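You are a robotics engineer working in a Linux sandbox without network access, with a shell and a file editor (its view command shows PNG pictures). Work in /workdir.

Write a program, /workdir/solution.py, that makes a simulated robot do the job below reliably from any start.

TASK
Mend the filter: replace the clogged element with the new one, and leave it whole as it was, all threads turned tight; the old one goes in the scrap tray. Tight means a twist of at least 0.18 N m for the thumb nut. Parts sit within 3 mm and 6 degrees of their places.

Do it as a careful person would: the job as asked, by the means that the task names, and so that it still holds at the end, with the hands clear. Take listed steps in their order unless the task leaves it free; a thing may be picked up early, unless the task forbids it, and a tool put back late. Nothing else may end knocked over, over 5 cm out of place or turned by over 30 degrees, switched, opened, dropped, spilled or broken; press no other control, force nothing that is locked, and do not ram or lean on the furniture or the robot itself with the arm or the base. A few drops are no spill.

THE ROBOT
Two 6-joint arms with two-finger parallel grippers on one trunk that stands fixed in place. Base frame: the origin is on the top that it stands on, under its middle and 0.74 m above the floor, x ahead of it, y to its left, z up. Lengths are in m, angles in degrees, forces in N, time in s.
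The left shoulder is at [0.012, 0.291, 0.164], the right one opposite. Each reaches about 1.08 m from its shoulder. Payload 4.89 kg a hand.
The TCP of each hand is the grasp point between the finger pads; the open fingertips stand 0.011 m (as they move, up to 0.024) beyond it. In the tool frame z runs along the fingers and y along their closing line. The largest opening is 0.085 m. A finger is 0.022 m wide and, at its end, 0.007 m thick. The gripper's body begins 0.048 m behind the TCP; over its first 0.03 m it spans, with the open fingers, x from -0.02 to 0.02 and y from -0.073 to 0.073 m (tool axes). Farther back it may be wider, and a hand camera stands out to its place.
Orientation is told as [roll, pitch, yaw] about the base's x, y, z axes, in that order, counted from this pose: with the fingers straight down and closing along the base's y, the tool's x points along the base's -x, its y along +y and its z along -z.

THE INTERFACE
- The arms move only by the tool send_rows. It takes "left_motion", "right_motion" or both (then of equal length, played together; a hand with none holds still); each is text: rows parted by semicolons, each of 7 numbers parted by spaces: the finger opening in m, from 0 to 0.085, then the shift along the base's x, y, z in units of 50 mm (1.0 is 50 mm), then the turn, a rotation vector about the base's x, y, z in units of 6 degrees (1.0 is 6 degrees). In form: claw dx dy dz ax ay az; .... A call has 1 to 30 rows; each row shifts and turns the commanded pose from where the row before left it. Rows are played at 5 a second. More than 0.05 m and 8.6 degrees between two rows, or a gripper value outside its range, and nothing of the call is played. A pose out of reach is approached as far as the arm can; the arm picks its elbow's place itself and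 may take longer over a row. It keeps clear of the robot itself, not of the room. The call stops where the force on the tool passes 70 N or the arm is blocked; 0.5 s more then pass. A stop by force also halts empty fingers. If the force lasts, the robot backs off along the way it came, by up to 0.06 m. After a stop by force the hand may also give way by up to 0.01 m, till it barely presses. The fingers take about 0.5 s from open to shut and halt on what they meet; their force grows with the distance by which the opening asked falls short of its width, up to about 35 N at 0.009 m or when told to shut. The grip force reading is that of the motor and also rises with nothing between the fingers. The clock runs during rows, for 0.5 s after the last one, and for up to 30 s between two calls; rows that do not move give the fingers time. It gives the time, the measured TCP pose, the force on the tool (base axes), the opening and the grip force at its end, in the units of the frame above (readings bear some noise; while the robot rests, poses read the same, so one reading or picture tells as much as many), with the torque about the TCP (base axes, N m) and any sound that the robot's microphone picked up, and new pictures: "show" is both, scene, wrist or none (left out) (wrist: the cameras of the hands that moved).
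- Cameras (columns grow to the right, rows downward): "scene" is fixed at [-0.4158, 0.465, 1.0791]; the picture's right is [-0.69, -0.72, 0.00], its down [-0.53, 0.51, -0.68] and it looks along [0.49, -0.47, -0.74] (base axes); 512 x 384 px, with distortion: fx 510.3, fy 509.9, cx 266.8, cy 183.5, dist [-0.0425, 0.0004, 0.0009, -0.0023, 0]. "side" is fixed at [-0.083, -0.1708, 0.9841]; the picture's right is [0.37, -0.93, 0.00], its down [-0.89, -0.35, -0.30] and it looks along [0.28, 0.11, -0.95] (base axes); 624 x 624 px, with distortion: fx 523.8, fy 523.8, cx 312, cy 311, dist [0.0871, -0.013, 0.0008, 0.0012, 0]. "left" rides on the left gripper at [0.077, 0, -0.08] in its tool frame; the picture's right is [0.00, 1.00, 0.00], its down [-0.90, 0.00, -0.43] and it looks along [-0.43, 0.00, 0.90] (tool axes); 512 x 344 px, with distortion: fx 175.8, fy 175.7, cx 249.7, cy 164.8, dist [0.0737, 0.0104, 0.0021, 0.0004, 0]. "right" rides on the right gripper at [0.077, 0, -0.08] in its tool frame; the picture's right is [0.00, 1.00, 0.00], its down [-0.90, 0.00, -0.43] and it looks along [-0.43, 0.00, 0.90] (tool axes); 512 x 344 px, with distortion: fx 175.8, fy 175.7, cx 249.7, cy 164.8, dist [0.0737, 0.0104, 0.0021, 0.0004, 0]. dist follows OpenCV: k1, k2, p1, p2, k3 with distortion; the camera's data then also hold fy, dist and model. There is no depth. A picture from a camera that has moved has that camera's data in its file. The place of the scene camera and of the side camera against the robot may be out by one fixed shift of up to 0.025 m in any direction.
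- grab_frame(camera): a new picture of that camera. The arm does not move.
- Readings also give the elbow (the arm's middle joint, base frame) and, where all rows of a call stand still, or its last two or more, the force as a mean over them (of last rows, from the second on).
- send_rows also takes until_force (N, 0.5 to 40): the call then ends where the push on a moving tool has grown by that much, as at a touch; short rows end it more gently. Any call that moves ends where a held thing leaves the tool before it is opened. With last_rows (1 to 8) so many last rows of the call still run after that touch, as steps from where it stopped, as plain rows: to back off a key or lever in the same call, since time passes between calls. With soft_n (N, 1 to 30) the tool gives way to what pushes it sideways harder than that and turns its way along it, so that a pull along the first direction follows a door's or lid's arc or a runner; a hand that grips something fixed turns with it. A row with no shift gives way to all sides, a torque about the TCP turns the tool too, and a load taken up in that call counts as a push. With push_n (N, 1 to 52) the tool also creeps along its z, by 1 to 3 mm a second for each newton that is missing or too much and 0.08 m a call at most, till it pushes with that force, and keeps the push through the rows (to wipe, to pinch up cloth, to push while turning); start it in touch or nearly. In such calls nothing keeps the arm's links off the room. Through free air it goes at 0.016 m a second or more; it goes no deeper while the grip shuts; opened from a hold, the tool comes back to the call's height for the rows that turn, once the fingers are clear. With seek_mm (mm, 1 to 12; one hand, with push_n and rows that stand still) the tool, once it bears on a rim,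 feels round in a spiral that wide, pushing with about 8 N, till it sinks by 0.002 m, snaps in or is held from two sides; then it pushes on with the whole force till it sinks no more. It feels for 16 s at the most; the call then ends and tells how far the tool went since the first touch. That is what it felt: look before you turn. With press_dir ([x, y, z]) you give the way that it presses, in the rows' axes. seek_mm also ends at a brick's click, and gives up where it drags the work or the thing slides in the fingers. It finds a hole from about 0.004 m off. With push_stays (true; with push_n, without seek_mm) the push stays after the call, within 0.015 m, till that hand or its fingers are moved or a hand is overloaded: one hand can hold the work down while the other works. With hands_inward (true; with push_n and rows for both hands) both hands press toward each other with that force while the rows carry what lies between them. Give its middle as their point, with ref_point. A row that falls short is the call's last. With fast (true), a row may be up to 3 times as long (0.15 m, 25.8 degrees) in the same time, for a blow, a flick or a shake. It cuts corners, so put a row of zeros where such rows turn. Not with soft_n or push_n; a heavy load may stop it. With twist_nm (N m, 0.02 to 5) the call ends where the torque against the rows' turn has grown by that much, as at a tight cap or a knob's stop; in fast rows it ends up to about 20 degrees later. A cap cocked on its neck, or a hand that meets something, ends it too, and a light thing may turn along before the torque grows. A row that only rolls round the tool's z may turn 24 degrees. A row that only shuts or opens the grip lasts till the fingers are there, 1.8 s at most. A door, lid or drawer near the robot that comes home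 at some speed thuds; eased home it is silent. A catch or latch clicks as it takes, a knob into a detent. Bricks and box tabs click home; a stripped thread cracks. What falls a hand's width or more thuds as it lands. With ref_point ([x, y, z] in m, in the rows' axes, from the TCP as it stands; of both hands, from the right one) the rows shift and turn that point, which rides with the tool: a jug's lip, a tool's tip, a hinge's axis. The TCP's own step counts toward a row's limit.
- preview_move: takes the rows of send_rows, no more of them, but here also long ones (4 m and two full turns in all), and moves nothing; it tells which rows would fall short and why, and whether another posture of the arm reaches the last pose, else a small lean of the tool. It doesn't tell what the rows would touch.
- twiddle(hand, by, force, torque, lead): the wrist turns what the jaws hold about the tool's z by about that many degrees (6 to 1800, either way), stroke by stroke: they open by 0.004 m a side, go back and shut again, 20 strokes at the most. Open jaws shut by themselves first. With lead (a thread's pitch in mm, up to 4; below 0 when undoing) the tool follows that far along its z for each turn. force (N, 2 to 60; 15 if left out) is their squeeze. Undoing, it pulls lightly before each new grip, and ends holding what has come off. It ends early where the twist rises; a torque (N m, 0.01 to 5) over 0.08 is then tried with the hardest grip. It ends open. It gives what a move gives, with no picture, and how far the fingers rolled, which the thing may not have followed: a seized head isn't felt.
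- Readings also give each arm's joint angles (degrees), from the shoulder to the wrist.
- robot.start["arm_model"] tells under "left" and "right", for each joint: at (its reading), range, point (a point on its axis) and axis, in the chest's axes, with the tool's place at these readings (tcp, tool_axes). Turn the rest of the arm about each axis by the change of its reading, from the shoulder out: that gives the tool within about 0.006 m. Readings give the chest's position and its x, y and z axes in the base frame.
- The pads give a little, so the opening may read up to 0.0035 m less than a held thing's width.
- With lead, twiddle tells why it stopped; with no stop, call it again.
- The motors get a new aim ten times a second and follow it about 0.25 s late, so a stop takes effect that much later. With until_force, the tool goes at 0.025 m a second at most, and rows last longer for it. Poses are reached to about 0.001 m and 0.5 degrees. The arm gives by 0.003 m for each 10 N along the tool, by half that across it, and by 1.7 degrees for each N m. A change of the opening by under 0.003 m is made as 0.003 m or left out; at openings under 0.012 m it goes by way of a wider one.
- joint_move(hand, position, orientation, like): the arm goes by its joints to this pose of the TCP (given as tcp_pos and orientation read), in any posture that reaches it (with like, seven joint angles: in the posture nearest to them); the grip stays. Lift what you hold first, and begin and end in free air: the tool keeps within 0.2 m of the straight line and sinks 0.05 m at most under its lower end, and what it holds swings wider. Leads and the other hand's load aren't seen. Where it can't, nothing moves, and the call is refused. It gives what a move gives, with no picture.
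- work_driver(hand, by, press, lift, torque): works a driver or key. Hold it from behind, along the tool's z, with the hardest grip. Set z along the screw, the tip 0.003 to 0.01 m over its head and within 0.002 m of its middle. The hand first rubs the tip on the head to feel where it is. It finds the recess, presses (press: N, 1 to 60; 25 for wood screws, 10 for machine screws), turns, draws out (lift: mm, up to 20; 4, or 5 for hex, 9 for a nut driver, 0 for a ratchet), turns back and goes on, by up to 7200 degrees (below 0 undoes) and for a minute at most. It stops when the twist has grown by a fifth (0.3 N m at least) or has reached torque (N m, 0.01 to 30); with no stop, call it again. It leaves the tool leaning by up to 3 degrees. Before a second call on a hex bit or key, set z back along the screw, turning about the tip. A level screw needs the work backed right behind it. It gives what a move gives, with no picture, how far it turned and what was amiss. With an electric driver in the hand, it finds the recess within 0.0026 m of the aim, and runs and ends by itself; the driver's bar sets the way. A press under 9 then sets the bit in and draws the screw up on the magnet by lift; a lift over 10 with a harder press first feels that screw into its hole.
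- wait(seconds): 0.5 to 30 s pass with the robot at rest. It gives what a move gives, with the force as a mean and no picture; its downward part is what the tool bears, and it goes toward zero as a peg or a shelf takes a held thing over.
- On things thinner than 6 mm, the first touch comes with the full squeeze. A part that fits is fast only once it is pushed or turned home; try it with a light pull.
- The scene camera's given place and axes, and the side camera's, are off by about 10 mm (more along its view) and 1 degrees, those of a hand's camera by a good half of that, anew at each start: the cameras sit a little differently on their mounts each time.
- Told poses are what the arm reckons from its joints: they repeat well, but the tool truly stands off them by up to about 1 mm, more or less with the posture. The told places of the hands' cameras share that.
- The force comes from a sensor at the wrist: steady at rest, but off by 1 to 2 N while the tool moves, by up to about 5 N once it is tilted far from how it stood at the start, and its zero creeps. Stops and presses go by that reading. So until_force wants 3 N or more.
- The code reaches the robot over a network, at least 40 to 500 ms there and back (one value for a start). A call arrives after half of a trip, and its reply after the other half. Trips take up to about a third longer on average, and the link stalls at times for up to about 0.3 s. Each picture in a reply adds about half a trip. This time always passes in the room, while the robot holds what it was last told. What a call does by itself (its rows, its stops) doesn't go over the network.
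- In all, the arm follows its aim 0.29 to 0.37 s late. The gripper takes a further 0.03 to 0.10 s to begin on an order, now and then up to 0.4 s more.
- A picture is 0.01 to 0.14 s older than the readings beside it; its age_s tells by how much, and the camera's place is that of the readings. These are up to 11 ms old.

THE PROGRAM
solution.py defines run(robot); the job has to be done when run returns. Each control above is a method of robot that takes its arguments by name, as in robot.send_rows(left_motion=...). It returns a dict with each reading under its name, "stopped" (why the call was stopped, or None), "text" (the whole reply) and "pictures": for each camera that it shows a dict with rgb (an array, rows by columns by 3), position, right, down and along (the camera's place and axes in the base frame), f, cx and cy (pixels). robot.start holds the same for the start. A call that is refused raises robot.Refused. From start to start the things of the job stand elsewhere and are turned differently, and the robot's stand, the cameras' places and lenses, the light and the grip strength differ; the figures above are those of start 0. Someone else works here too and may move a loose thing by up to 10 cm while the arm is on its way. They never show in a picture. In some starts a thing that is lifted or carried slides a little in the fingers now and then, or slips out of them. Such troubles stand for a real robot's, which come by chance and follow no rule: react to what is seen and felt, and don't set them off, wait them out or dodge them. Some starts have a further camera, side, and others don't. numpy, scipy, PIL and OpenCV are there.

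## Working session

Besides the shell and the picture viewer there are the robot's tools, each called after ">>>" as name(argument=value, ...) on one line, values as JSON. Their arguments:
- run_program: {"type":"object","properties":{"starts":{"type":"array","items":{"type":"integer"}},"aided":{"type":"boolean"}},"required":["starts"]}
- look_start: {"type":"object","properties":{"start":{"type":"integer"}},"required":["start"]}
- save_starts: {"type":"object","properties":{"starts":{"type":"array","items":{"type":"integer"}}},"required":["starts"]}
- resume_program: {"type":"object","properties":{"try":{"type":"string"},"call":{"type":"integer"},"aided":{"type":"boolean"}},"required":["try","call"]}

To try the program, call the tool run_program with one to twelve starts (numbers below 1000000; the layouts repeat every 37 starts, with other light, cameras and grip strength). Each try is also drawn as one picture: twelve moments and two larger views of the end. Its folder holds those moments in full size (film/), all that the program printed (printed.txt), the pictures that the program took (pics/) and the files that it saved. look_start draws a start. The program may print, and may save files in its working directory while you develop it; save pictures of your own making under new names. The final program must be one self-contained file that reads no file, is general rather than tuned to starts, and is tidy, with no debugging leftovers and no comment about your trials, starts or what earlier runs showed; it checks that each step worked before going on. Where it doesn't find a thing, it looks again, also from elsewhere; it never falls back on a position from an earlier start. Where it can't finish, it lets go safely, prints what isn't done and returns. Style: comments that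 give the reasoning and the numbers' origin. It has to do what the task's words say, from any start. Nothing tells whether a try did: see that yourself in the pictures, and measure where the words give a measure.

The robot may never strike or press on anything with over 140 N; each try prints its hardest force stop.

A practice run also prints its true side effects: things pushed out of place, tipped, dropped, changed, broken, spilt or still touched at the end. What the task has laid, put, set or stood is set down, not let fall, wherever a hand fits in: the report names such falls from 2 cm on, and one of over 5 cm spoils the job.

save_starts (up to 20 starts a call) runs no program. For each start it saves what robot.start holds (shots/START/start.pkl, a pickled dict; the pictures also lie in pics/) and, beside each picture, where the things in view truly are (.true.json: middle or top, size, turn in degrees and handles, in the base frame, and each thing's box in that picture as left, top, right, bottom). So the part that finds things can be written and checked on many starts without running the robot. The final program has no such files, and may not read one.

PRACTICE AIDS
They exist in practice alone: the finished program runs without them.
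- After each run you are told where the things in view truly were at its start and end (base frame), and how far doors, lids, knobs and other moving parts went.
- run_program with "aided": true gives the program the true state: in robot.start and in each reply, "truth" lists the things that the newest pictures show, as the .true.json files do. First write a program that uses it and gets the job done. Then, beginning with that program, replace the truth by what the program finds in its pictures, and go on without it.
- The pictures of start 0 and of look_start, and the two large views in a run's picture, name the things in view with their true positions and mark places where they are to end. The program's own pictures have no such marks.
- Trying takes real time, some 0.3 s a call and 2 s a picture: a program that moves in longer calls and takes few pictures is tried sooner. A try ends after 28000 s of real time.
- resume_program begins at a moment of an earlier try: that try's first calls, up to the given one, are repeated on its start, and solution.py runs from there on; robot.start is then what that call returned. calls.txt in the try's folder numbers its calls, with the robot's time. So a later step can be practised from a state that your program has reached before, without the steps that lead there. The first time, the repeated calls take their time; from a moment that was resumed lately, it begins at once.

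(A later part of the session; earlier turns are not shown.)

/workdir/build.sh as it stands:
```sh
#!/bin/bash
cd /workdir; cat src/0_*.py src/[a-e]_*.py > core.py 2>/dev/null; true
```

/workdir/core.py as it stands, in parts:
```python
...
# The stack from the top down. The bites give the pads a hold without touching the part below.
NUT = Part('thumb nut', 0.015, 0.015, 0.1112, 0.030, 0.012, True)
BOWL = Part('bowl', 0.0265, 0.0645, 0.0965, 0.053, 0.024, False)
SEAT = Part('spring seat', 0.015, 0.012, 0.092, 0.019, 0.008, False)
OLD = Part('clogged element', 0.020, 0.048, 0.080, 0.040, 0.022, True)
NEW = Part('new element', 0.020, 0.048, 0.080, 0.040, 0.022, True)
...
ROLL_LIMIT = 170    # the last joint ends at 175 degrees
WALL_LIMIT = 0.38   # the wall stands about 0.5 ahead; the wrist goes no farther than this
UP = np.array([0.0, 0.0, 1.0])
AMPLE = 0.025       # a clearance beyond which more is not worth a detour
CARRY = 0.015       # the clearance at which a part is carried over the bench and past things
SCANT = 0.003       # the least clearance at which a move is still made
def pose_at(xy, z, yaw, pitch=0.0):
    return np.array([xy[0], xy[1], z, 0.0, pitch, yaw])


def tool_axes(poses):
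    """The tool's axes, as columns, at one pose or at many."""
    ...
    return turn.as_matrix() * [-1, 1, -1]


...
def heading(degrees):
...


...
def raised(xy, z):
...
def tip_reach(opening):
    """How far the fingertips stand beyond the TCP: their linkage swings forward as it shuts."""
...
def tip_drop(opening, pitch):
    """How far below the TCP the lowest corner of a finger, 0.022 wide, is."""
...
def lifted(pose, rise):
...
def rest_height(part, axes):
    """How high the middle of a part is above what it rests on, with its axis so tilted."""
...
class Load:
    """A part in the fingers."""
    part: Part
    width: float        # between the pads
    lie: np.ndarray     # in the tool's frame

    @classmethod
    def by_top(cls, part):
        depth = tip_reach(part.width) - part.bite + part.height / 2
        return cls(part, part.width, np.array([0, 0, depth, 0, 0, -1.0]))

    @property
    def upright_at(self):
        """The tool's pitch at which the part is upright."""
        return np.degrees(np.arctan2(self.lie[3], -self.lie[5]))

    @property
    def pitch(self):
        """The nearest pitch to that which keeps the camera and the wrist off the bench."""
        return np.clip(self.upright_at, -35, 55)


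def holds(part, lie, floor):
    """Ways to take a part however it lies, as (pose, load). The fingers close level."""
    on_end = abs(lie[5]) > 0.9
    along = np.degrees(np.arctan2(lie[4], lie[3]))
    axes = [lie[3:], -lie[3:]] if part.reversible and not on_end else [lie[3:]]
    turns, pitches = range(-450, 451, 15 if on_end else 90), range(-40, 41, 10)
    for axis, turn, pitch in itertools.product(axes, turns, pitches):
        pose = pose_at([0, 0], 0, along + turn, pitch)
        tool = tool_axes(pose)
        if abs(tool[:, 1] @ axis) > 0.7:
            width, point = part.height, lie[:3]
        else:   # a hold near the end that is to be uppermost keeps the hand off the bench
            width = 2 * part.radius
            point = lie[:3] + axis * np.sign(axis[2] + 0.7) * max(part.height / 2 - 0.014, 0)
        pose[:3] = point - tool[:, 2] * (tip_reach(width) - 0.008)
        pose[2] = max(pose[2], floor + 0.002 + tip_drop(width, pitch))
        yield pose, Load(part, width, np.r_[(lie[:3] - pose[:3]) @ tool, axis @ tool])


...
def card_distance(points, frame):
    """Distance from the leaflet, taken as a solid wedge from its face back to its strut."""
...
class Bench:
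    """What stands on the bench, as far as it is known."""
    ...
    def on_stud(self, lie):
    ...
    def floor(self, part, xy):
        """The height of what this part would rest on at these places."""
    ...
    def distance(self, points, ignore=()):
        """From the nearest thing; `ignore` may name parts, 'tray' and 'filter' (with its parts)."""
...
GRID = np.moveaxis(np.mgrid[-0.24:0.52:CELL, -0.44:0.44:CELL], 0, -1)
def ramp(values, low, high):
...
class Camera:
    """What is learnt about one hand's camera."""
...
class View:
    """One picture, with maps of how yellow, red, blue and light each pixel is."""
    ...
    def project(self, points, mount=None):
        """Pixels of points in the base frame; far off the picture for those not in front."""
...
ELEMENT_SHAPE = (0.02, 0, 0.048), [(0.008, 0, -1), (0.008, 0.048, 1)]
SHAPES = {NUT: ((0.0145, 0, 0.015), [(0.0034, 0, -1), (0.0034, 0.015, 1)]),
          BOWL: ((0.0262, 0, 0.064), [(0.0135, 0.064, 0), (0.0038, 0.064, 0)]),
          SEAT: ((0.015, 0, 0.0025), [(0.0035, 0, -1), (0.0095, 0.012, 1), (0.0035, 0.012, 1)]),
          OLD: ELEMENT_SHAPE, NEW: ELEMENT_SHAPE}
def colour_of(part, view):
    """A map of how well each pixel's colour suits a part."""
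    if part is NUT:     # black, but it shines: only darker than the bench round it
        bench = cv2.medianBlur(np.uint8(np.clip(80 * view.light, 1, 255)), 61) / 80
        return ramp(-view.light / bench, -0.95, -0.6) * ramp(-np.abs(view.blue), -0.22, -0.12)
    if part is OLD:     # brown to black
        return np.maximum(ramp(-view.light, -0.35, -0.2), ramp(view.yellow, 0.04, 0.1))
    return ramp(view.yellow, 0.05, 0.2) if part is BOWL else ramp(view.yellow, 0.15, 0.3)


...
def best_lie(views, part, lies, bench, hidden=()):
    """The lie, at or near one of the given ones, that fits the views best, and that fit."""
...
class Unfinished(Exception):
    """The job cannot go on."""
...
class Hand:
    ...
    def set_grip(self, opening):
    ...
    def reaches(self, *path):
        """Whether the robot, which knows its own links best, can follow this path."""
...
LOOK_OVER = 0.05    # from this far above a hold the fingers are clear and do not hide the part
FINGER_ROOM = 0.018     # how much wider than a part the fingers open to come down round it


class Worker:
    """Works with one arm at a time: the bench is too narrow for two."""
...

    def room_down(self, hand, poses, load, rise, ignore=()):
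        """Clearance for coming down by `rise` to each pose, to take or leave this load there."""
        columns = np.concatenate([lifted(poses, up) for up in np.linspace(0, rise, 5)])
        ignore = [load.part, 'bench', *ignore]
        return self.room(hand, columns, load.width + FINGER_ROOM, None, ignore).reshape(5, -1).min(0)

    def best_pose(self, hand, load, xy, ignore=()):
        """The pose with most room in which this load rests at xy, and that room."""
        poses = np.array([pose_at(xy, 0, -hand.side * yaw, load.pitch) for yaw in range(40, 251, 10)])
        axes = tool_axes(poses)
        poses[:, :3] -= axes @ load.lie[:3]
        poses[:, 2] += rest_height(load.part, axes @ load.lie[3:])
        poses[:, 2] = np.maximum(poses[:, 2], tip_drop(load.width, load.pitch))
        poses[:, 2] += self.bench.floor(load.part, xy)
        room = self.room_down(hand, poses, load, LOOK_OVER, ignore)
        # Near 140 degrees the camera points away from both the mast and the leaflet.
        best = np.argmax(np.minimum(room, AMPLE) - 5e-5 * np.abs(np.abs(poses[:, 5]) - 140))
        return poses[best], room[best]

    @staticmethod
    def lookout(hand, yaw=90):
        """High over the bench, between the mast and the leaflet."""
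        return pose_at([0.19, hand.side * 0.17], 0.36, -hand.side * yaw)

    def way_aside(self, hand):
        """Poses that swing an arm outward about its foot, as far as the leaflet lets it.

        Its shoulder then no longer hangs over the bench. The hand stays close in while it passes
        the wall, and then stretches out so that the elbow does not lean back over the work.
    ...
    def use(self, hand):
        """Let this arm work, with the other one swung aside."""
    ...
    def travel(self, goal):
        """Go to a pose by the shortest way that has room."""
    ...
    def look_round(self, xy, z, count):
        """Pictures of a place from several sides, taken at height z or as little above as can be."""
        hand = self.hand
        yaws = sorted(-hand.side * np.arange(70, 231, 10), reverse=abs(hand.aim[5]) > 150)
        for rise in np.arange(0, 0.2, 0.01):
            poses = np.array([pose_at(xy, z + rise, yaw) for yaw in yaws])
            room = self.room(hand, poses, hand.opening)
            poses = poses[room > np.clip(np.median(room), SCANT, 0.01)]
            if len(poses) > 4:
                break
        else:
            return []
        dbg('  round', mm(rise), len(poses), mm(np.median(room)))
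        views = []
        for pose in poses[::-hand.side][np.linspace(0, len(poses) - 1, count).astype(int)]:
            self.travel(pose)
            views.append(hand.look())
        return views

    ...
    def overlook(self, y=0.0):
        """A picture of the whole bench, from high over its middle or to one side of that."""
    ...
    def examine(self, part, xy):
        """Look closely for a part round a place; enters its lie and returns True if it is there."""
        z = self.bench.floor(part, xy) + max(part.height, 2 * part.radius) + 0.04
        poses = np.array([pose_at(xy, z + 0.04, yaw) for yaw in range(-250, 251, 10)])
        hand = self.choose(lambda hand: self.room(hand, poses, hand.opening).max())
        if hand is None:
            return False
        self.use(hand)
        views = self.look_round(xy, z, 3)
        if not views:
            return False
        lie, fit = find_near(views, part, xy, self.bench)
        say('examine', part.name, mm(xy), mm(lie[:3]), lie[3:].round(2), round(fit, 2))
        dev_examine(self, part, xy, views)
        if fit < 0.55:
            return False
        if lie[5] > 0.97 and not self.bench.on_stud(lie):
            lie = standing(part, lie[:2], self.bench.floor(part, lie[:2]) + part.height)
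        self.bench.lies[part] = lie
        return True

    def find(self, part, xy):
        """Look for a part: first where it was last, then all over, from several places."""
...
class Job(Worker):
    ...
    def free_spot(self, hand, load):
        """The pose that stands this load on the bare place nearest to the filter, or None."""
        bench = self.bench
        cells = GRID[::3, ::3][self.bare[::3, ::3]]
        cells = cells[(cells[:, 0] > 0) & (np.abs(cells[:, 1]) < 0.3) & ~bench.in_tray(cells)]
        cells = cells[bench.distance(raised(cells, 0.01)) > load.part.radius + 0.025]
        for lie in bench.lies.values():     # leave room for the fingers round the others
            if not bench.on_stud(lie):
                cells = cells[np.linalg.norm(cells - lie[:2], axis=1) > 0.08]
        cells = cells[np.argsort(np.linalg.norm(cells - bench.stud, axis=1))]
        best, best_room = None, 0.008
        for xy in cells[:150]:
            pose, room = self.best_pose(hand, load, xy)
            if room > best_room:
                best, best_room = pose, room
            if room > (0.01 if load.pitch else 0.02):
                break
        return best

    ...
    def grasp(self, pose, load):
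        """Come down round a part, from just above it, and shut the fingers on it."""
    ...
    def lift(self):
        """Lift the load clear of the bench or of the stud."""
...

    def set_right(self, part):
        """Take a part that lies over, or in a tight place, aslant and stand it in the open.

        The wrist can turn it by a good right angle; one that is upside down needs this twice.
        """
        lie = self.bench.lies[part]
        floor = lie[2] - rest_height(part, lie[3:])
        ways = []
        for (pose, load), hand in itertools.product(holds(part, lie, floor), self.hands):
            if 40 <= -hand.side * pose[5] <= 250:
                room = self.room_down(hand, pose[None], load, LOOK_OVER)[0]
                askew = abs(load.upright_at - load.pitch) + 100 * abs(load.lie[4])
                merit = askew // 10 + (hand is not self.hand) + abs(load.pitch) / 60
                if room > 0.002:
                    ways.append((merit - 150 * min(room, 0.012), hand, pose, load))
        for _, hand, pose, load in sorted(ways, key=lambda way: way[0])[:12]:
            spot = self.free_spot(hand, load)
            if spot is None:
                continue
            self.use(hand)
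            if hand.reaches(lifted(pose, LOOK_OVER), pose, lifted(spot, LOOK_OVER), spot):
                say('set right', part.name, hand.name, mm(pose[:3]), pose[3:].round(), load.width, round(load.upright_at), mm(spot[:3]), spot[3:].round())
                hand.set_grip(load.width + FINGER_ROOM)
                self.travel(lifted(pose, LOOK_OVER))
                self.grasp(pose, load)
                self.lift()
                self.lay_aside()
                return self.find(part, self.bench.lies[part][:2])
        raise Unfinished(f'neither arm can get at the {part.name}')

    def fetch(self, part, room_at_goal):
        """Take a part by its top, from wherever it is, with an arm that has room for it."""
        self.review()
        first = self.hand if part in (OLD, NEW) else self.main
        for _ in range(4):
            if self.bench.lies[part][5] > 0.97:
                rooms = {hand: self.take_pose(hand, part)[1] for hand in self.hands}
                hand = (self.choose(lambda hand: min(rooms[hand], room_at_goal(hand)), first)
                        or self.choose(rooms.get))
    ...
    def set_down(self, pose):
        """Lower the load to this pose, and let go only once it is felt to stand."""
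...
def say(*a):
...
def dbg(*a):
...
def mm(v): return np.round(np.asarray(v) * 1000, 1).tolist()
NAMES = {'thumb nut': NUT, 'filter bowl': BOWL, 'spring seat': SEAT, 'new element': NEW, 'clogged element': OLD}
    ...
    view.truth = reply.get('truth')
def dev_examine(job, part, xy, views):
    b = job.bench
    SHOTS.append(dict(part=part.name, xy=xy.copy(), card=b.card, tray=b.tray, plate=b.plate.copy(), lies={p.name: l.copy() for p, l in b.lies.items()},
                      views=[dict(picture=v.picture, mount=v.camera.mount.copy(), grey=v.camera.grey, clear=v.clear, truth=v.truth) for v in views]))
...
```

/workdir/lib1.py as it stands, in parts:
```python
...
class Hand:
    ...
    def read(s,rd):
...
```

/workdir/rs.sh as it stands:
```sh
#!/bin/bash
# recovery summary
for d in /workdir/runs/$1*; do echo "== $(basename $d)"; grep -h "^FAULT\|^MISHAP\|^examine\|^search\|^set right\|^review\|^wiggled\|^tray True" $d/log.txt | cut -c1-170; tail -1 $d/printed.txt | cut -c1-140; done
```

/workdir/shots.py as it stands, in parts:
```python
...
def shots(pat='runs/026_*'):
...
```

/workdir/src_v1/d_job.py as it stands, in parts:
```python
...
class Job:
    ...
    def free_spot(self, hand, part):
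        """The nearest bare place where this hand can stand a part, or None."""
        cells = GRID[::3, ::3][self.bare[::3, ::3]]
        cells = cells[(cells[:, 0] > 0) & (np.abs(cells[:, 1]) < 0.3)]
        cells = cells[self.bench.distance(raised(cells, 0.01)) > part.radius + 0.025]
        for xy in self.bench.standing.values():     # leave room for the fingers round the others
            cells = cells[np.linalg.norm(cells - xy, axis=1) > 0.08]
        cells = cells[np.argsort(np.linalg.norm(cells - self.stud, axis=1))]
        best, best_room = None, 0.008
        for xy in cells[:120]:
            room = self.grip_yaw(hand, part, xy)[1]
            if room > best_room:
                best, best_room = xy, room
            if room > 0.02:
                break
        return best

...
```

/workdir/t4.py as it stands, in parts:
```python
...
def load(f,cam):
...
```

```bash
cd /workdir; cat > ex.py <<'E'
import pickle,glob
from core import *
PARTS={p.name:p for p in (NUT,BOWL,SEAT,OLD,NEW)}
TN={v.name:k for k,v in NAMES.items()}
def exams(pat='runs/0[2-9]*'):
    for d in sorted(glob.glob(pat)):
        try: S=pickle.load(open(d+'/shots.pkl','rb'))
        except Exception: continue
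        for k,s in enumerate(S):
            if 'views' not in s: continue
            vs=[]; truth=None
            for v in s['views']:
                c=Camera(); c.mount=v['mount']; c.grey=v['grey']; w=View(c,v['picture']); w.clear=v['clear']; vs.append(w)
                for t in v['truth'] or []:
                    if t['name']==TN[s['part']]: truth=t
            b=Bench(); b.card,b.tray,b.plate=s['card'],s['tray'],s['plate']; b.lies={PARTS[n]:l for n,l in s['lies'].items()}
            yield dict(id=d[5:8]+'_'+d.split('start')[1]+'_%d'%k,part=PARTS[s['part']],xy=s['xy'],views=vs,bench=b,truth=truth)
def crop(v,p,half=0.05,size=200):
    u=v.project(p); r=half*v.picture['f']/np.linalg.norm(p-v.position)
    M=np.array([[size/2/r,0,size/2-u[0]*size/2/r],[0,size/2/r,size/2-u[1]*size/2/r]])
    return cv2.warpAffine(v.picture['rgb'],M,(size,size),flags=cv2.INTER_CUBIC),M
def sheet(ims,cols,out):
    ims=list(ims)
    while len(ims)%cols: ims.append(ims[0]*0)
    cv2.imwrite(out,np.vstack([np.hstack(ims[i:i+cols]) for i in range(0,len(ims),cols)])[...,::-1])
if __name__=='__main__':
    ims=[]
    for e in exams('runs/028*'):
        t=e['truth']; 
        print(e['id'],e['part'].name,mm(e['xy']),t and (t['centre'],t.get('yaw'),t.get('tilt')))
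E
python3 ex.py
```

```text
028_2_0 spring seat [159.4, -4.0] ([0.241, 0.047, 0.006], 117.0, 180)
028_2_1 spring seat [237.7, 46.4] ([0.241, 0.047, 0.006], 117.0, 180)
028_4_0 thumb nut [198.4, -1.4] ([0.263, -0.002, 0.008], -100.0, 180)
028_4_1 thumb nut [160.3, -53.6] ([0.263, -0.002, 0.008], -100.0, 180)
028_4_2 thumb nut [136.2, -147.0] ([0.263, -0.002, 0.008], -100.0, 180)
028_5_0 clogged element [174.3, -20.0] ([0.211, -0.033, 0.023], -111.0, 97)
028_5_1 clogged element [24.1, -104.2] ([0.009, -0.091, 0.02], -145.0, 90)
028_5_2 clogged element [24.7, -104.0] ([0.028, -0.11, 0.024], 58.0, 0)
028_5_3 new element [66.4, 75.2] ([0.066, 0.074, 0.02], 72.0, 90)
028_5_4 new element [11.9, 99.9] ([0.015, 0.106, 0.02], 60.0, 90)
028_7_0 thumb nut [144.4, -115.4] ([0.191, -0.111, 0.008], -110.0, 0)
028_7_1 thumb nut [191.8, -109.7] ([0.191, -0.111, 0.008], -110.0, 0)
028_7_2 thumb nut [303.0, -181.0] ([0.191, -0.111, 0.008], -110.0, 0)
028_7_3 thumb nut [316.5, -205.4] ([0.191, -0.111, 0.008], -110.0, 0)
028_7_4 thumb nut [157.1, 46.3] ([0.191, -0.111, 0.008], -110.0, 0)
028_8_0 bowl [162.2, 88.3] ([0.148, 0.089, 0.078], -95.0, 14)
028_8_1 clogged element [158.7, 138.0] ([0.185, 0.215, 0.024], 54.0, 180)
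028_8_2 clogged element [186.0, 212.4] ([0.185, 0.215, 0.024], 54.0, 180)
028_8_3 thumb nut [175.0, 82.0] ([0.273, -0.034, 0.008], 36.0, 180)
028_8_4 thumb nut [159.3, 47.3] ([0.273, -0.034, 0.008], 36.0, 180)
028_8_5 thumb nut [189.9, -180.4] ([0.273, -0.034, 0.008], 36.0, 180)
028_8_6 thumb nut [13.3, 66.3] ([0.273, -0.034, 0.008], 36.0, 180)
028_9_0 thumb nut [179.8, 87.7] ([0.239, 0.065, 0.008], -130.0, 180)
028_9_1 thumb nut [157.9, -55.2] ([0.239, 0.065, 0.008], -130.0, 180)
028_9_2 thumb nut [109.1, -182.0] ([0.239, 0.065, 0.008], -130.0, 180)
```

```bash
cd /workdir; python3 - <<'E'
from ex import *
E={e['id']:e for e in exams('runs/028*')}
ims=[]
for k in ['028_7_0','028_7_1','028_4_0','028_9_0','028_8_3','028_2_1']:
    e=E[k]
    for v in e['views']:
        ims.append(crop(v,np.array(e['truth']['centre']),0.04,220)[0])
sheet(ims,6,'v/a.png')
E
ls runs/028_start9/pics | tail -30 | tr '\n' ' '
```

```text
138_left.json 138_left.png 140_left.json 140_left.png 143_left.json 143_left.png 145_left.json 145_left.png 154_right.json 154_right.png 156_right.json 156_right.png 158_right.json 158_right.png 167_left.json 167_left.png 169_left.json 169_left.png 171_left.json 171_left.png 174_left.json 174_left.png 176_left.json 176_left.png 184_right.json 184_right.png 187_right.json 187_right.png 189_right.json 189_right.png 
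```

View /workdir/v/a.png

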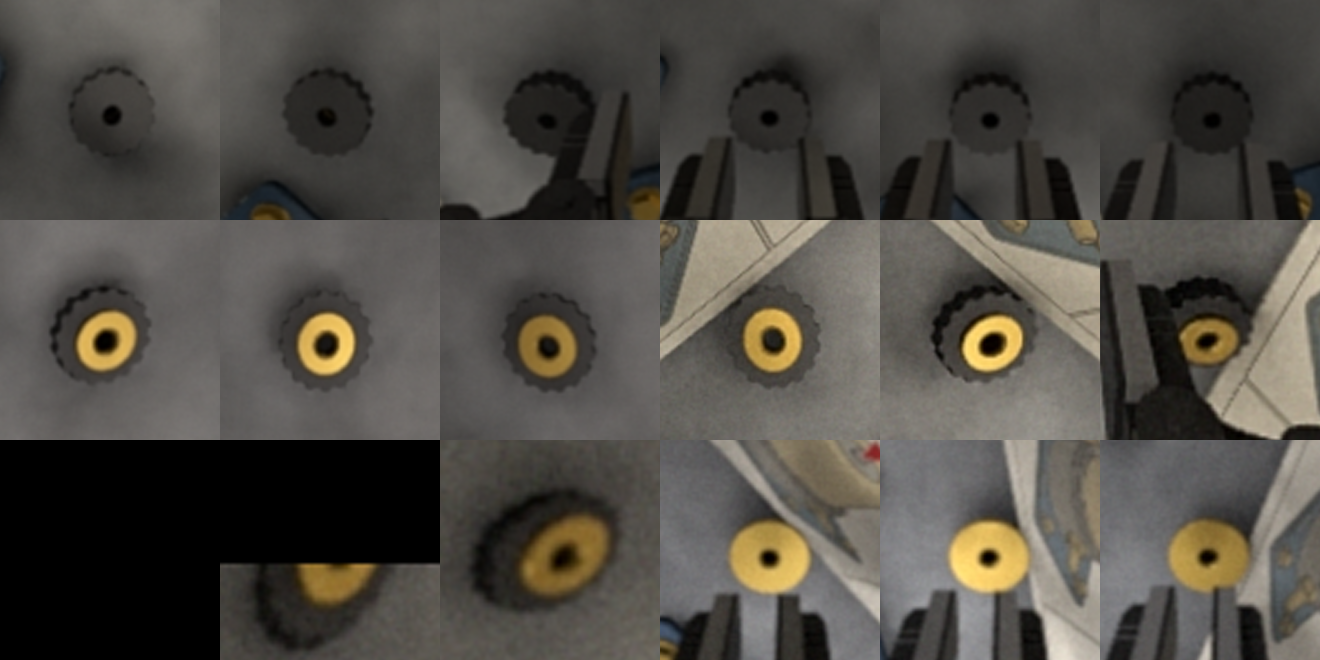

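```bash
cd /workdir; grep -h "^merit" runs/02[167]_*/log.txt | paste - - | awk '{gsub(/[\[\],]/,""); a=($5>$10)?$5:$10; b=($4>$9)?$4:$9; print a,b}' | sort -n | head -5; python3 - <<'E'
from ex import *
import core
E={e['id']:e for e in exams('runs/028*')}
for lvl in (0.002,0.003,0.004,0.005,0.006):
  for hub in (0.009,0.0095,0.01):
    core.SHAPES[NUT]=((0.0147,lvl,0.015),[(0.0034,0,-1),(hub,0,-1),(0.0034,0.015,1)])
    out=[]
    for k,ax in [('028_7_0',UP),('028_7_1',UP),('028_4_0',-UP),('028_9_0',-UP)]:
        e=E[k]; lie=np.r_[e['truth']['centre'],ax]
        l,f=best_lie(e['views'],NUT,lie[None],e['bench']); out.append((round(f,2),round(l[2]*1000,1)))
    print(lvl,hub,*out)
E
```

```text
9.7 45.9
19.2 68.9
19.9 56.2
21.9 57.9
21.9 61.6
0.002 0.009 (np.float64(0.47), np.float64(7.5)) (np.float64(0.36), np.float64(7.1)) (np.float64(0.54), np.float64(7.0)) (np.float64(0.39), np.float64(7.1))
0.002 0.0095 (np.float64(0.47), np.float64(7.5)) (np.float64(0.36), np.float64(7.1)) (np.float64(0.52), np.float64(6.4)) (np.float64(0.38), np.float64(7.5))
0.002 0.01 (np.float64(0.47), np.float64(7.5)) (np.float64(0.36), np.float64(7.1)) (np.float64(0.48), np.float64(6.0)) (np.float64(0.36), np.float64(6.6))
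0.003 0.009 (np.float64(0.47), np.float64(6.9)) (np.float64(0.36), np.float64(7.3)) (np.float64(0.54), np.float64(7.3)) (np.float64(0.39), np.float64(7.8))
0.003 0.0095 (np.float64(0.47), np.float64(6.9)) (np.float64(0.36), np.float64(7.3)) (np.float64(0.53), np.float64(6.8)) (np.float64(0.38), np.float64(7.1))
0.003 0.01 (np.float64(0.47), np.float64(6.9)) (np.float64(0.36), np.float64(7.3)) (np.float64(0.46), np.float64(7.5)) (np.float64(0.35), np.float64(7.1))
0.004 0.009 (np.float64(0.48), np.float64(6.9)) (np.float64(0.37), np.float64(7.1)) (np.float64(0.55), np.float64(7.9)) (np.float64(0.39), np.float64(8.4))
0.004 0.0095 (np.float64(0.48), np.float64(6.9)) (np.float64(0.37), np.float64(7.1)) (np.float64(0.53), np.float64(7.3)) (np.float64(0.39), np.float64(7.2))
0.004 0.01 (np.float64(0.48), np.float64(6.9)) (np.float64(0.37), np.float64(7.1)) (np.float64(0.47), np.float64(6.0)) (np.float64(0.35), np.float64(6.9))
0.005 0.009 (np.float64(0.48), np.float64(7.0)) (np.float64(0.37), np.float64(6.5)) (np.float64(0.55), np.float64(8.4)) (np.float64(0.39), np.float64(8.2))
0.005 0.0095 (np.float64(0.48), np.float64(7.0)) (np.float64(0.37), np.float64(6.5)) (np.float64(0.54), np.float64(6.9)) (np.float64(0.38), np.float64(8.0))
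0.005 0.01 (np.float64(0.48), np.float64(7.0)) (np.float64(0.37), np.float64(6.5)) (np.float64(0.49), np.float64(6.5)) (np.float64(0.35), np.float64(7.9))
0.006 0.009 (np.float64(0.48), np.float64(7.0)) (np.float64(0.37), np.float64(6.2)) (np.float64(0.56), np.float64(8.1)) (np.float64(0.39), np.float64(8.6))
0.006 0.0095 (np.float64(0.48), np.float64(7.0)) (np.float64(0.37), np.float64(6.2)) (np.float64(0.53), np.float64(7.5)) (np.float64(0.37), np.float64(8.3))
0.006 0.01 (np.float64(0.48), np.float64(7.0)) (np.float64(0.37), np.float64(6.2)) (np.float64(0.48), np.float64(7.0)) (np.float64(0.35), np.float64(7.5))
```

```bash
cd /workdir; cat > sub.py <<'E'
def sub(f, a, b, many=False):
    f='/workdir/src/'+{'a':'a_geom','b':'b_see','c':'c_hand','d':'d_job','e':'e_dev'}[f]+'.py'
    s=open(f).read(); assert s.count(a)==1 or (many and s.count(a)),(f,a,s.count(a))
    open(f,'w').write(s.replace(a,b))
def span(f, a, z, b):
    f='/workdir/src/'+{'a':'a_geom','b':'b_see','c':'c_hand','d':'d_job','e':'e_dev'}[f]+'.py'
    s=open(f).read(); assert s.count(a)==1,(f,a,s.count(a))
    i=s.index(a); j=s.index(z,i) if z else len(s)
    open(f,'w').write(s[:i]+b+s[j:])
E
python3 - <<'E'
from sub import *
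sub('a',"0.030, 0.012, True)","0.030, 0.012, False)")
span('a','''
    @property
    def upright_at(self):''','''

def holds(''','''
    def way_up(self):
        """How to set it down as upright as the wrist allows: (pitch, the tilt left, next hold).

        The next hold is the pitch and the change of yaw with which to take it again, or None.
        """
        x, y, z = self.lie[3:]
        if abs(y) > 0.7:    # held by its ends, it can only be moved
            return 0, 100, (-20, -90 * np.sign(y))
        wanted = np.degrees(np.arctan2(x, -z))
        pitch = np.clip(5 * round(wanted / 5), *PITCHES)
        if abs(wanted - pitch) < 26:    # every part falls back on its foot from over 30 degrees
            return pitch, abs(wanted - pitch), None
        return pitch, abs(wanted - pitch), (-20 if wanted > pitch else 35, 0)
''')
sub('a','''WALL_LIMIT =''','''PITCHES = -35, 50   # between these the camera and the wrist stay off the bench
WALL_LIMIT =''')
sub('a',"range(-40, 41, 10)","(-35, -20, 0, 20, 35)")
sub('b',"SHAPES = {NUT: ((0.0145, 0, 0.015), [(0.0034, 0, -1), (0.0034, 0.015, 1)]),","SHAPES = {NUT: ((0.0147, 0.004, 0.015), [(0.0034, 0, -1), (0.009, 0, -1), (0.0034, 0.015, 1)]),")
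span('b','''    if part is NUT:     # black''','''    if part is OLD:''','''    if part is NUT:     # black, but it shines: only darker than the bench round it; a brass hub
        bench = cv2.medianBlur(np.uint8(np.clip(80 * view.light, 1, 255)), 61) / 80
        black = ramp(-view.light / bench, -0.95, -0.6) * ramp(-np.abs(view.blue), -0.22, -0.12)
        return np.maximum(black, ramp(view.yellow, 0.15, 0.3))
''')
span('d','''    def best_pose(''','''    @staticmethod
    def lookout''','''    def best_pose(self, hand, load, xy, ignore=()):
        """The pose with most room in which this load rests at xy, and that room."""
        pitch, _, next_hold = load.way_up()
        poses = np.array([pose_at(xy, 0, -hand.side * yaw, pitch) for yaw in range(40, 251, 10)])
        axes = tool_axes(poses)
        poses[:, :3] -= axes @ load.lie[:3]
        poses[:, 2] += rest_height(load.part, axes @ load.lie[3:])
        poses[:, 2] = np.maximum(poses[:, 2], tip_drop(load.width, pitch))
        poses[:, 2] += self.bench.floor(load.part, xy)
        room = self.room_down(hand, poses, load, ignore)
        if next_hold:
            again = np.array([pose_at(xy, load.part.radius + 0.012, yaw + next_hold[1], next_hold[0])
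                              for yaw in poses[:, 5]])
            room = np.minimum(room, self.room_down(hand, again, load))
        # Near 140 degrees the camera points away from both the mast and the leaflet.
        best = np.argmax(np.minimum(room, AMPLE) - 5e-5 * np.abs(np.abs(poses[:, 5]) - 140))
        return poses[best], room[best]

''')
span('d','''    def room_down(''','''    def best_pose''','''    def room_down(self, hand, poses, load, ignore=()):
        """Clearance for coming straight down to each pose, to take or leave this load there."""
        columns = np.concatenate([lifted(poses, up) for up in np.linspace(0, LOOK_OVER, 4)])
        ignore = [load.part, 'bench', *ignore]
        return self.room(hand, columns, load.width + FINGER_ROOM, None, ignore).reshape(4, -1).min(0)

''')
sub('d','''            poses = poses[room > np.clip(np.median(room), SCANT, 0.01)]
''','''            poses = poses[room > 0.01]
''')
sub('d','''            room = self.room(hand, poses, hand.opening)
            poses = poses[room > 0.01]
''','''            poses = poses[self.room(hand, poses, hand.opening) > 0.01]
''')
sub('d','''        dbg('  round', mm(rise), len(poses), mm(np.median(room)))
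''','')
sub('d','''            if room > (0.01 if load.pitch else 0.02):''','''            if room > 0.02:''')
span('d','''    def set_right(''','''    def fetch(''','''    def plan_right(self, part):
        """Ways to take a part and stand it up, the best first, as (hand, hold, load, place)."""
        lie = self.bench.lies[part]
        ways, places = [], {}
        for pose, load in holds(part, lie, lie[2] - rest_height(part, lie[3:])):
            for hand in self.hands:
                if 40 <= -hand.side * pose[5] <= 250:
                    room = self.room_down(hand, pose[None], load)[0]
                    cost = max(load.way_up()[1], 10) + abs(pose[4]) / 10 + 5 * (hand is not self.hand)
                    if room > SCANT:
                        ways.append((cost - 3000 * min(room, 0.012), hand, pose, load))
        for _, hand, pose, load in sorted(ways, key=lambda way: way[0]):
            kind = hand, *load.way_up()[::2]
            if places.get(kind, True) is not None:  # where one such load has no place, none has
                places[kind] = self.free_spot(hand, load)
            if places[kind] is not None:
                yield hand, pose, load, places[kind]

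    def set_right(self, part):
        """Take a part that lies over, or in a tight place, aslant and stand it in the open.

        The wrist turns it by a right angle at most; one that is upside down needs this twice.
        """
        for hand, pose, load, place in itertools.islice(self.plan_right(part), 10):
            self.use(hand)
            say('set right', part.name, hand.name, mm(pose[:3]), pose[3:].round(), load.width, load.way_up(), mm(place[:3]), place[3:].round())
            if hand.reaches(lifted(pose, LOOK_OVER), pose, lifted(place, LOOK_OVER), place):
                hand.set_grip(load.width + FINGER_ROOM)
                self.travel(lifted(pose, LOOK_OVER))
                self.grasp(pose, load)
                self.lift()
                self.travel(lifted(place, CARRY))
                self.set_down(place)
                return self.find(part, self.bench.lies[part][:2])
        raise Unfinished(f'neither arm can get at the {part.name}')

''')
sub('d','''        for lie in bench.lies.values():     # leave room for the fingers round the others
            if not bench.on_stud(lie):''','''        for part, lie in bench.lies.items():    # leave room for the fingers round the others
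            if part is not load.part and not bench.on_stud(lie):''')
sub('d','''cells[bench.distance(raised(cells, 0.01)) > load.part.radius + 0.025]''','''cells[bench.distance(raised(cells, 0.01), [load.part]) > load.part.radius + 0.025]''')
sub('e','''card=b.card, tray=b.tray,''','''bare=job.bare, card=b.card, tray=b.tray,''')
E
./build.sh; cat > t6.py <<'E'
from ex import *
import time,sys
class R:
    start=pickle.load(open(sorted(glob.glob('shots/*/start.pkl'))[0],'rb'))
def job_of(e):
    j=Job(R); j.bench=e['bench']; j.bare=np.ones(GRID.shape[:2],bool); return j
if __name__=='__main__':
  E={e['id']:e for e in exams('runs/028*')}
  for k,ax in [('028_2_1',-UP),('028_4_0',-UP),('028_5_0',[0.93,-0.34,-0.12]),('028_5_3',[0.95,-0.31,0]),('028_5_4',[-0.86,0.5,0]),('028_8_3',-UP),('028_9_0',-UP)]:
    e=E[k]; j=job_of(e); j.bench.lies[e['part']]=np.r_[e['truth']['centre'],ax]
    t=time.time(); print(k,e['part'].name,e['truth']['centre'])
    for hand,pose,load,place in itertools.islice(j.plan_right(e['part']),2):
        print('   ',hand.name,mm(pose[:3]),pose[4:].round(),load.width,load.way_up(),mm(place[:3]),place[4:].round(),round(time.time()-t,1))
E
python3 t6.py
```

```text
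028_2_1 spring seat [0.241, 0.047, 0.006]
028_4_0 thumb nut [0.263, -0.002, 0.008]
    left [263.0, 7.0, 28.2] [-35. -90.] 0.03 (np.int64(50), np.float64(95.0), (-20, 0)) [228.0, -123.4, 26.3] [ 50. -90.] 1.8
    left [260.7, 6.7, 28.2] [-35. -75.] 0.03 (np.int64(50), np.float64(95.0), (-20, 0)) [228.0, -123.4, 26.3] [ 50. -90.] 3.1
028_5_0 clogged element [0.211, -0.033, 0.023]
    left [201.7, -29.6, 38.8] [   0. -200.] 0.04 (np.int64(-35), np.float64(48.09016912801695), (35, 0)) [24.7, -151.4, 49.5] [ -35. -140.] 0.4
    right [201.7, -29.6, 38.8] [  0. 160.] 0.04 (np.int64(-35), np.float64(48.09016912801697), (35, 0)) [12.7, 207.4, 49.5] [-35. 140.] 1.7
028_5_3 new element [0.066, 0.074, 0.02]
    right [68.4, 81.3, 30.9] [35. 72.] 0.048 (0, 100, (-20, np.float64(90.0))) [12.0, -152.0, 33.3] [  0. 130.] 0.6
    right [68.4, 81.3, 30.9] [35. 72.] 0.048 (0, 100, (-20, np.float64(-90.0))) [12.0, -128.0, 33.3] [  0. 120.] 0.9
028_5_4 new element [0.015, 0.106, 0.02]
    left [-0.8, 115.2, 32.0] [  35. -210.] 0.04 (np.int64(-35), np.float64(20.0), None) [26.5, -108.3, 50.8] [ -35. -240.] 0.2
    left [2.1, 113.5, 33.7] [  20. -210.] 0.04 (np.int64(-35), np.float64(35.000000000000014), (35, 0)) [26.0, -150.3, 51.3] [ -35. -140.] 0.6
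028_8_3 thumb nut [0.273, -0.034, 0.008]
    right [270.7, -42.7, 28.2] [-35.  75.] 0.03 (np.int64(50), np.float64(95.0), (-20, 0)) [103.2, 217.7, 26.3] [ 50. 150.] 2.0
    right [273.0, -43.0, 28.2] [-35.  90.] 0.03 (np.int64(50), np.float64(95.0), (-20, 0)) [103.2, 217.7, 26.3] [ 50. 150.] 3.4
028_9_0 thumb nut [0.239, 0.065, 0.008]
```

```bash
cd /workdir; python3 - <<'E'
from t6 import *
E={e['id']:e for e in exams('runs/028*')}
for k in ('028_2_1','028_9_0'):
    e=E[k]; j=job_of(e); p=e['part']; lie=j.bench.lies[p]=np.r_[e['truth']['centre'],-UP]
    print(k,j.bench.card,{q.name:mm(l[:2]) for q,l in j.bench.lies.items()})
    T={}
    for pose,load in holds(p,lie,0):
        h=j.hands[0]
        if 40<=-pose[5]<=250: T.setdefault(pose[4],[]).append(round(1000*j.room_down(h,pose[None],load)[0]))
    for q,v in T.items(): print(q,v)
    print('card dist', card_distance(lie[:3],j.bench.card))
E
```

```text
028_2_1 [ 0.25087115 -0.07442407  0.        ] {'new element': [44.4, 86.8], 'clogged element': [144.4, -8.8], 'thumb nut': [179.9, 88.4], 'bowl': [108.8, 136.5], 'spring seat': [241.0, 47.0]}
-35.0 [-1000, -1000, -1000, -1000, -1000, -1000, -61, -36, -33, -28, -22, -1000, -1000, -17]
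-20.0 [-1000, -1000, -73, -83, -86, -83, -68, -45, -27, -23, -20, -19, -18, -15]
0.0 [-1000, -1000, -34, -41, -44, -41, -34, -23, -21, -22, -21, -22, -21, -18]
20.0 [-1000, -1000, -11, -6, 0, -6, -11, -15, -18, -19, -20, -23, -23, -20]
35.0 [-1000, -1000, -9, -4, 2, -4, -9, -13, -16, -18, -22, -28, -33, -36]
card dist 0.011539657396090508
028_9_0 [ 0.26059853 -0.04806319  4.        ] {'new element': [166.2, 223.2], 'bowl': [144.7, -10.1], 'spring seat': [144.7, -10.1], 'clogged element': [144.7, -10.1], 'thumb nut': [239.0, 65.0]}
-35.0 [-1000, -1000, -1000, -1000, -1000, -1000, -76, -48, -31, -26, -1000, -1000, -1000, -1000]
-20.0 [-1000, -1000, -66, -77, -82, -81, -73, -57, -38, -20, -18, -16, -15, -13]
0.0 [-1000, -1000, -28, -36, -40, -39, -33, -23, -17, -18, -18, -18, -18, -16]
20.0 [-1000, -1000, -9, -4, 2, -1, -7, -11, -14, -15, -17, -19, -20, -17]
35.0 [-1000, -1000, -7, -2, 0, -2, -11, -12, -12, -14, -17, -23, -28, -32]
card dist 0.0158226421498074
```

```bash
cd /workdir; python3 - <<'E'
from sub import *
span('a','''    turns, pitches = range(-450''','''

# -----''','''    turns, pitches = range(-450, 451, 15 if on_end else 90), (-35, -20, 0, 20, 35)
    for axis, turn, pitch, aside in itertools.product(axes, turns, pitches, (0, -0.006, 0.006)):
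        pose = pose_at([0, 0], 0, along + turn, pitch)
        tool = tool_axes(pose)
        if abs(tool[:, 1] @ axis) > 0.7:
            width, point = part.height, lie[:3]
        else:   # a hold near the end that is to be uppermost keeps the hand off the bench
            width = 2 * part.radius
            point = lie[:3] + axis * np.sign(axis[2] + 0.7) * max(part.height / 2 - 0.014, 0)
        # The point comes 8 mm in from the fingertips; the pads are wide enough to be set aside.
        pose[:3] = point + tool @ [aside, 0, 0.008 - tip_reach(width)]
        pose[2] = max(pose[2], floor + 0.002 + tip_drop(width, pitch))
        load = Load(part, width, np.r_[(lie[:3] - pose[:3]) @ tool, axis @ tool])
        yield pose, load, max(load.way_up()[1], 10) + abs(pitch) / 10 + 1000 * abs(aside)
''')
sub('a','''    """Ways to take a part however it lies, as (pose, load). The fingers close level."""''','''    """Ways to take a part however it lies, as (pose, load, cost). The fingers close level.

    The cost is mainly the tilt that would be left on setting the part down.
    """''')
span('d','''        for pose, load in holds(''','''        for _, hand, pose, load in sorted''','''        for pose, load, cost in holds(part, lie, lie[2] - rest_height(part, lie[3:])):
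            for hand in self.hands:
                if YAWS[0] <= -hand.side * pose[5] <= YAWS[-1]:
                    room = self.room_down(hand, pose[None], load)[0]
                    if room > SCANT:    # each mm of room is worth 3 degrees
                        extra = 5 * (hand is not self.hand) - 3000 * min(room, 0.012)
                        ways.append((cost + extra, hand, pose, load))
''')
sub('d','''for yaw in range(40, 251, 10)])''','''for yaw in YAWS])''')
sub('d','''5e-5 * np.abs(np.abs(poses[:, 5]) - 140))''','''5e-5 * np.abs(YAWS - 140))''')
sub('d','''FINGER_ROOM = 0.018     # how much wider than a part the fingers open to come down round it
''','''FINGER_ROOM = 0.018     # how much wider than a part the fingers open to come down round it
YAWS = np.arange(-60, 251, 10)  # those of the right hand; the left hand's are their mirror image
''')
E
./build.sh; sed -i 's/pose\[4:\].round(),load.width,load.way_up()/pose[4:].round(),load.width,np.round(load.way_up()[:2])/; s/e\[.part.\]),2)/e["part"]),1)/' t6.py; python3 t6.py
```

```text
028_2_1 spring seat [0.241, 0.047, 0.006]
    left [230.0, 47.0, 28.0] [-20.   0.] 0.03 [ 50. 110.] [248.5, 234.7, 29.9] [50. 60.] 6.0
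028_4_0 thumb nut [0.263, -0.002, 0.008]
    left [263.0, 7.0, 28.2] [-35. -90.] 0.03 [50. 95.] [228.0, -123.4, 26.3] [ 50. -90.] 4.3
028_5_0 clogged element [0.211, -0.033, 0.023]
    left [219.7, -36.2, 37.6] [ 20. -20.] 0.04 [-35.  42.] [28.3, -158.9, 47.2] [ -35. -130.] 1.3
028_5_3 new element [0.066, 0.074, 0.02]
    right [88.1, 66.8, 28.5] [-35. 162.] 0.04 [50.  5.] [50.2, 94.1, 49.7] [50. 70.] 0.7
028_5_4 new element [0.015, 0.106, 0.02]
    left [-0.8, 115.2, 32.0] [-35. -30.] 0.04 [50.  5.] [56.9, 93.2, 45.8] [50. 30.] 0.9
028_8_3 thumb nut [0.273, -0.034, 0.008]
    left [264.0, -34.0, 28.2] [-35.   0.] 0.03 [50. 95.] [228.0, -15.4, 26.3] [ 50. -90.] 4.2
028_9_0 thumb nut [0.239, 0.065, 0.008]
    left [228.0, 65.0, 28.5] [-20.   0.] 0.03 [ 50. 110.] [104.7, 126.7, 34.0] [  50. -190.] 4.3
```

```bash
cd /workdir; python3 - <<'E'
from sub import *
sub('d',"        if fit < 0.55:\n            return False","        if fit < SURE:\n            return False")
sub('d',"YAWS = np","SURE = 0.55\nYAWS = np")
sub('e',"def dev_examine(job, part, xy, views):","def dev_examine(job, part, xy, views, kind='close'):")
sub('e',"SHOTS.append(dict(part=","SHOTS.append(dict(kind=kind, part=")
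E
cat > f_data.py <<'E'

SURE = 0.2
def _find(self, part, xy):
    self.bench.lies.pop(part, None)
    truth = None
    for y in (0, 0.14, -0.14):
        view = self.overlook(y)
        dev_examine(self, part, xy, [view], 'over')
        truth = next((t for t in view.truth if NAMES.get(t['name']) is part), truth)
        if truth and (y or _r.random() < 0.5):
            break
    say('TRUTH', truth and (truth['centre'], truth.get('yaw'), truth.get('tilt')))
    if not truth or not self.examine(part, np.array(truth['centre'][:2]) + _r.normal(0, 0.005, 2)):
        raise Unfinished('lost')
Worker.find = _find
E
cat > f_drop.py <<'E'

_r = np.random.default_rng(int(os.getcwd().split('start')[-1]))
FAULTS = {}
for _p in _r.permutation(5)[:4]:
    _p = (NUT, BOWL, SEAT, OLD, NEW)[_p]
    _k = _r.integers(3)
    _off = _r.uniform(0.012, 0.06) * heading(_r.uniform(-130, 130))
    if _k == 0:
        FAULTS['over stud' if _p is not OLD else 'lifted', _p.name] = ('aside', _off.round(3))
    elif _k == 1 or _p is NEW:
        FAULTS['lifted', _p.name] = ('tilt', 55) if _p is NEW else ('aside', _off.round(3))
    else:
        FAULTS['above' if _p is not OLD else 'lifted', _p.name] = ('tilt', 60) if _p is not OLD else ('aside', _off.round(3))
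E
sed -i 's/\^FAULT/^TRUTH\\|^FAULT/' rs.sh; sed -i 's/load.width, load.way_up(), mm/load.width, np.round(load.way_up()[:2]), mm/' src/d_job.py
./build.sh; cat core.py f_drop.py f_data.py > solution.py
```

```text
(no output)
```

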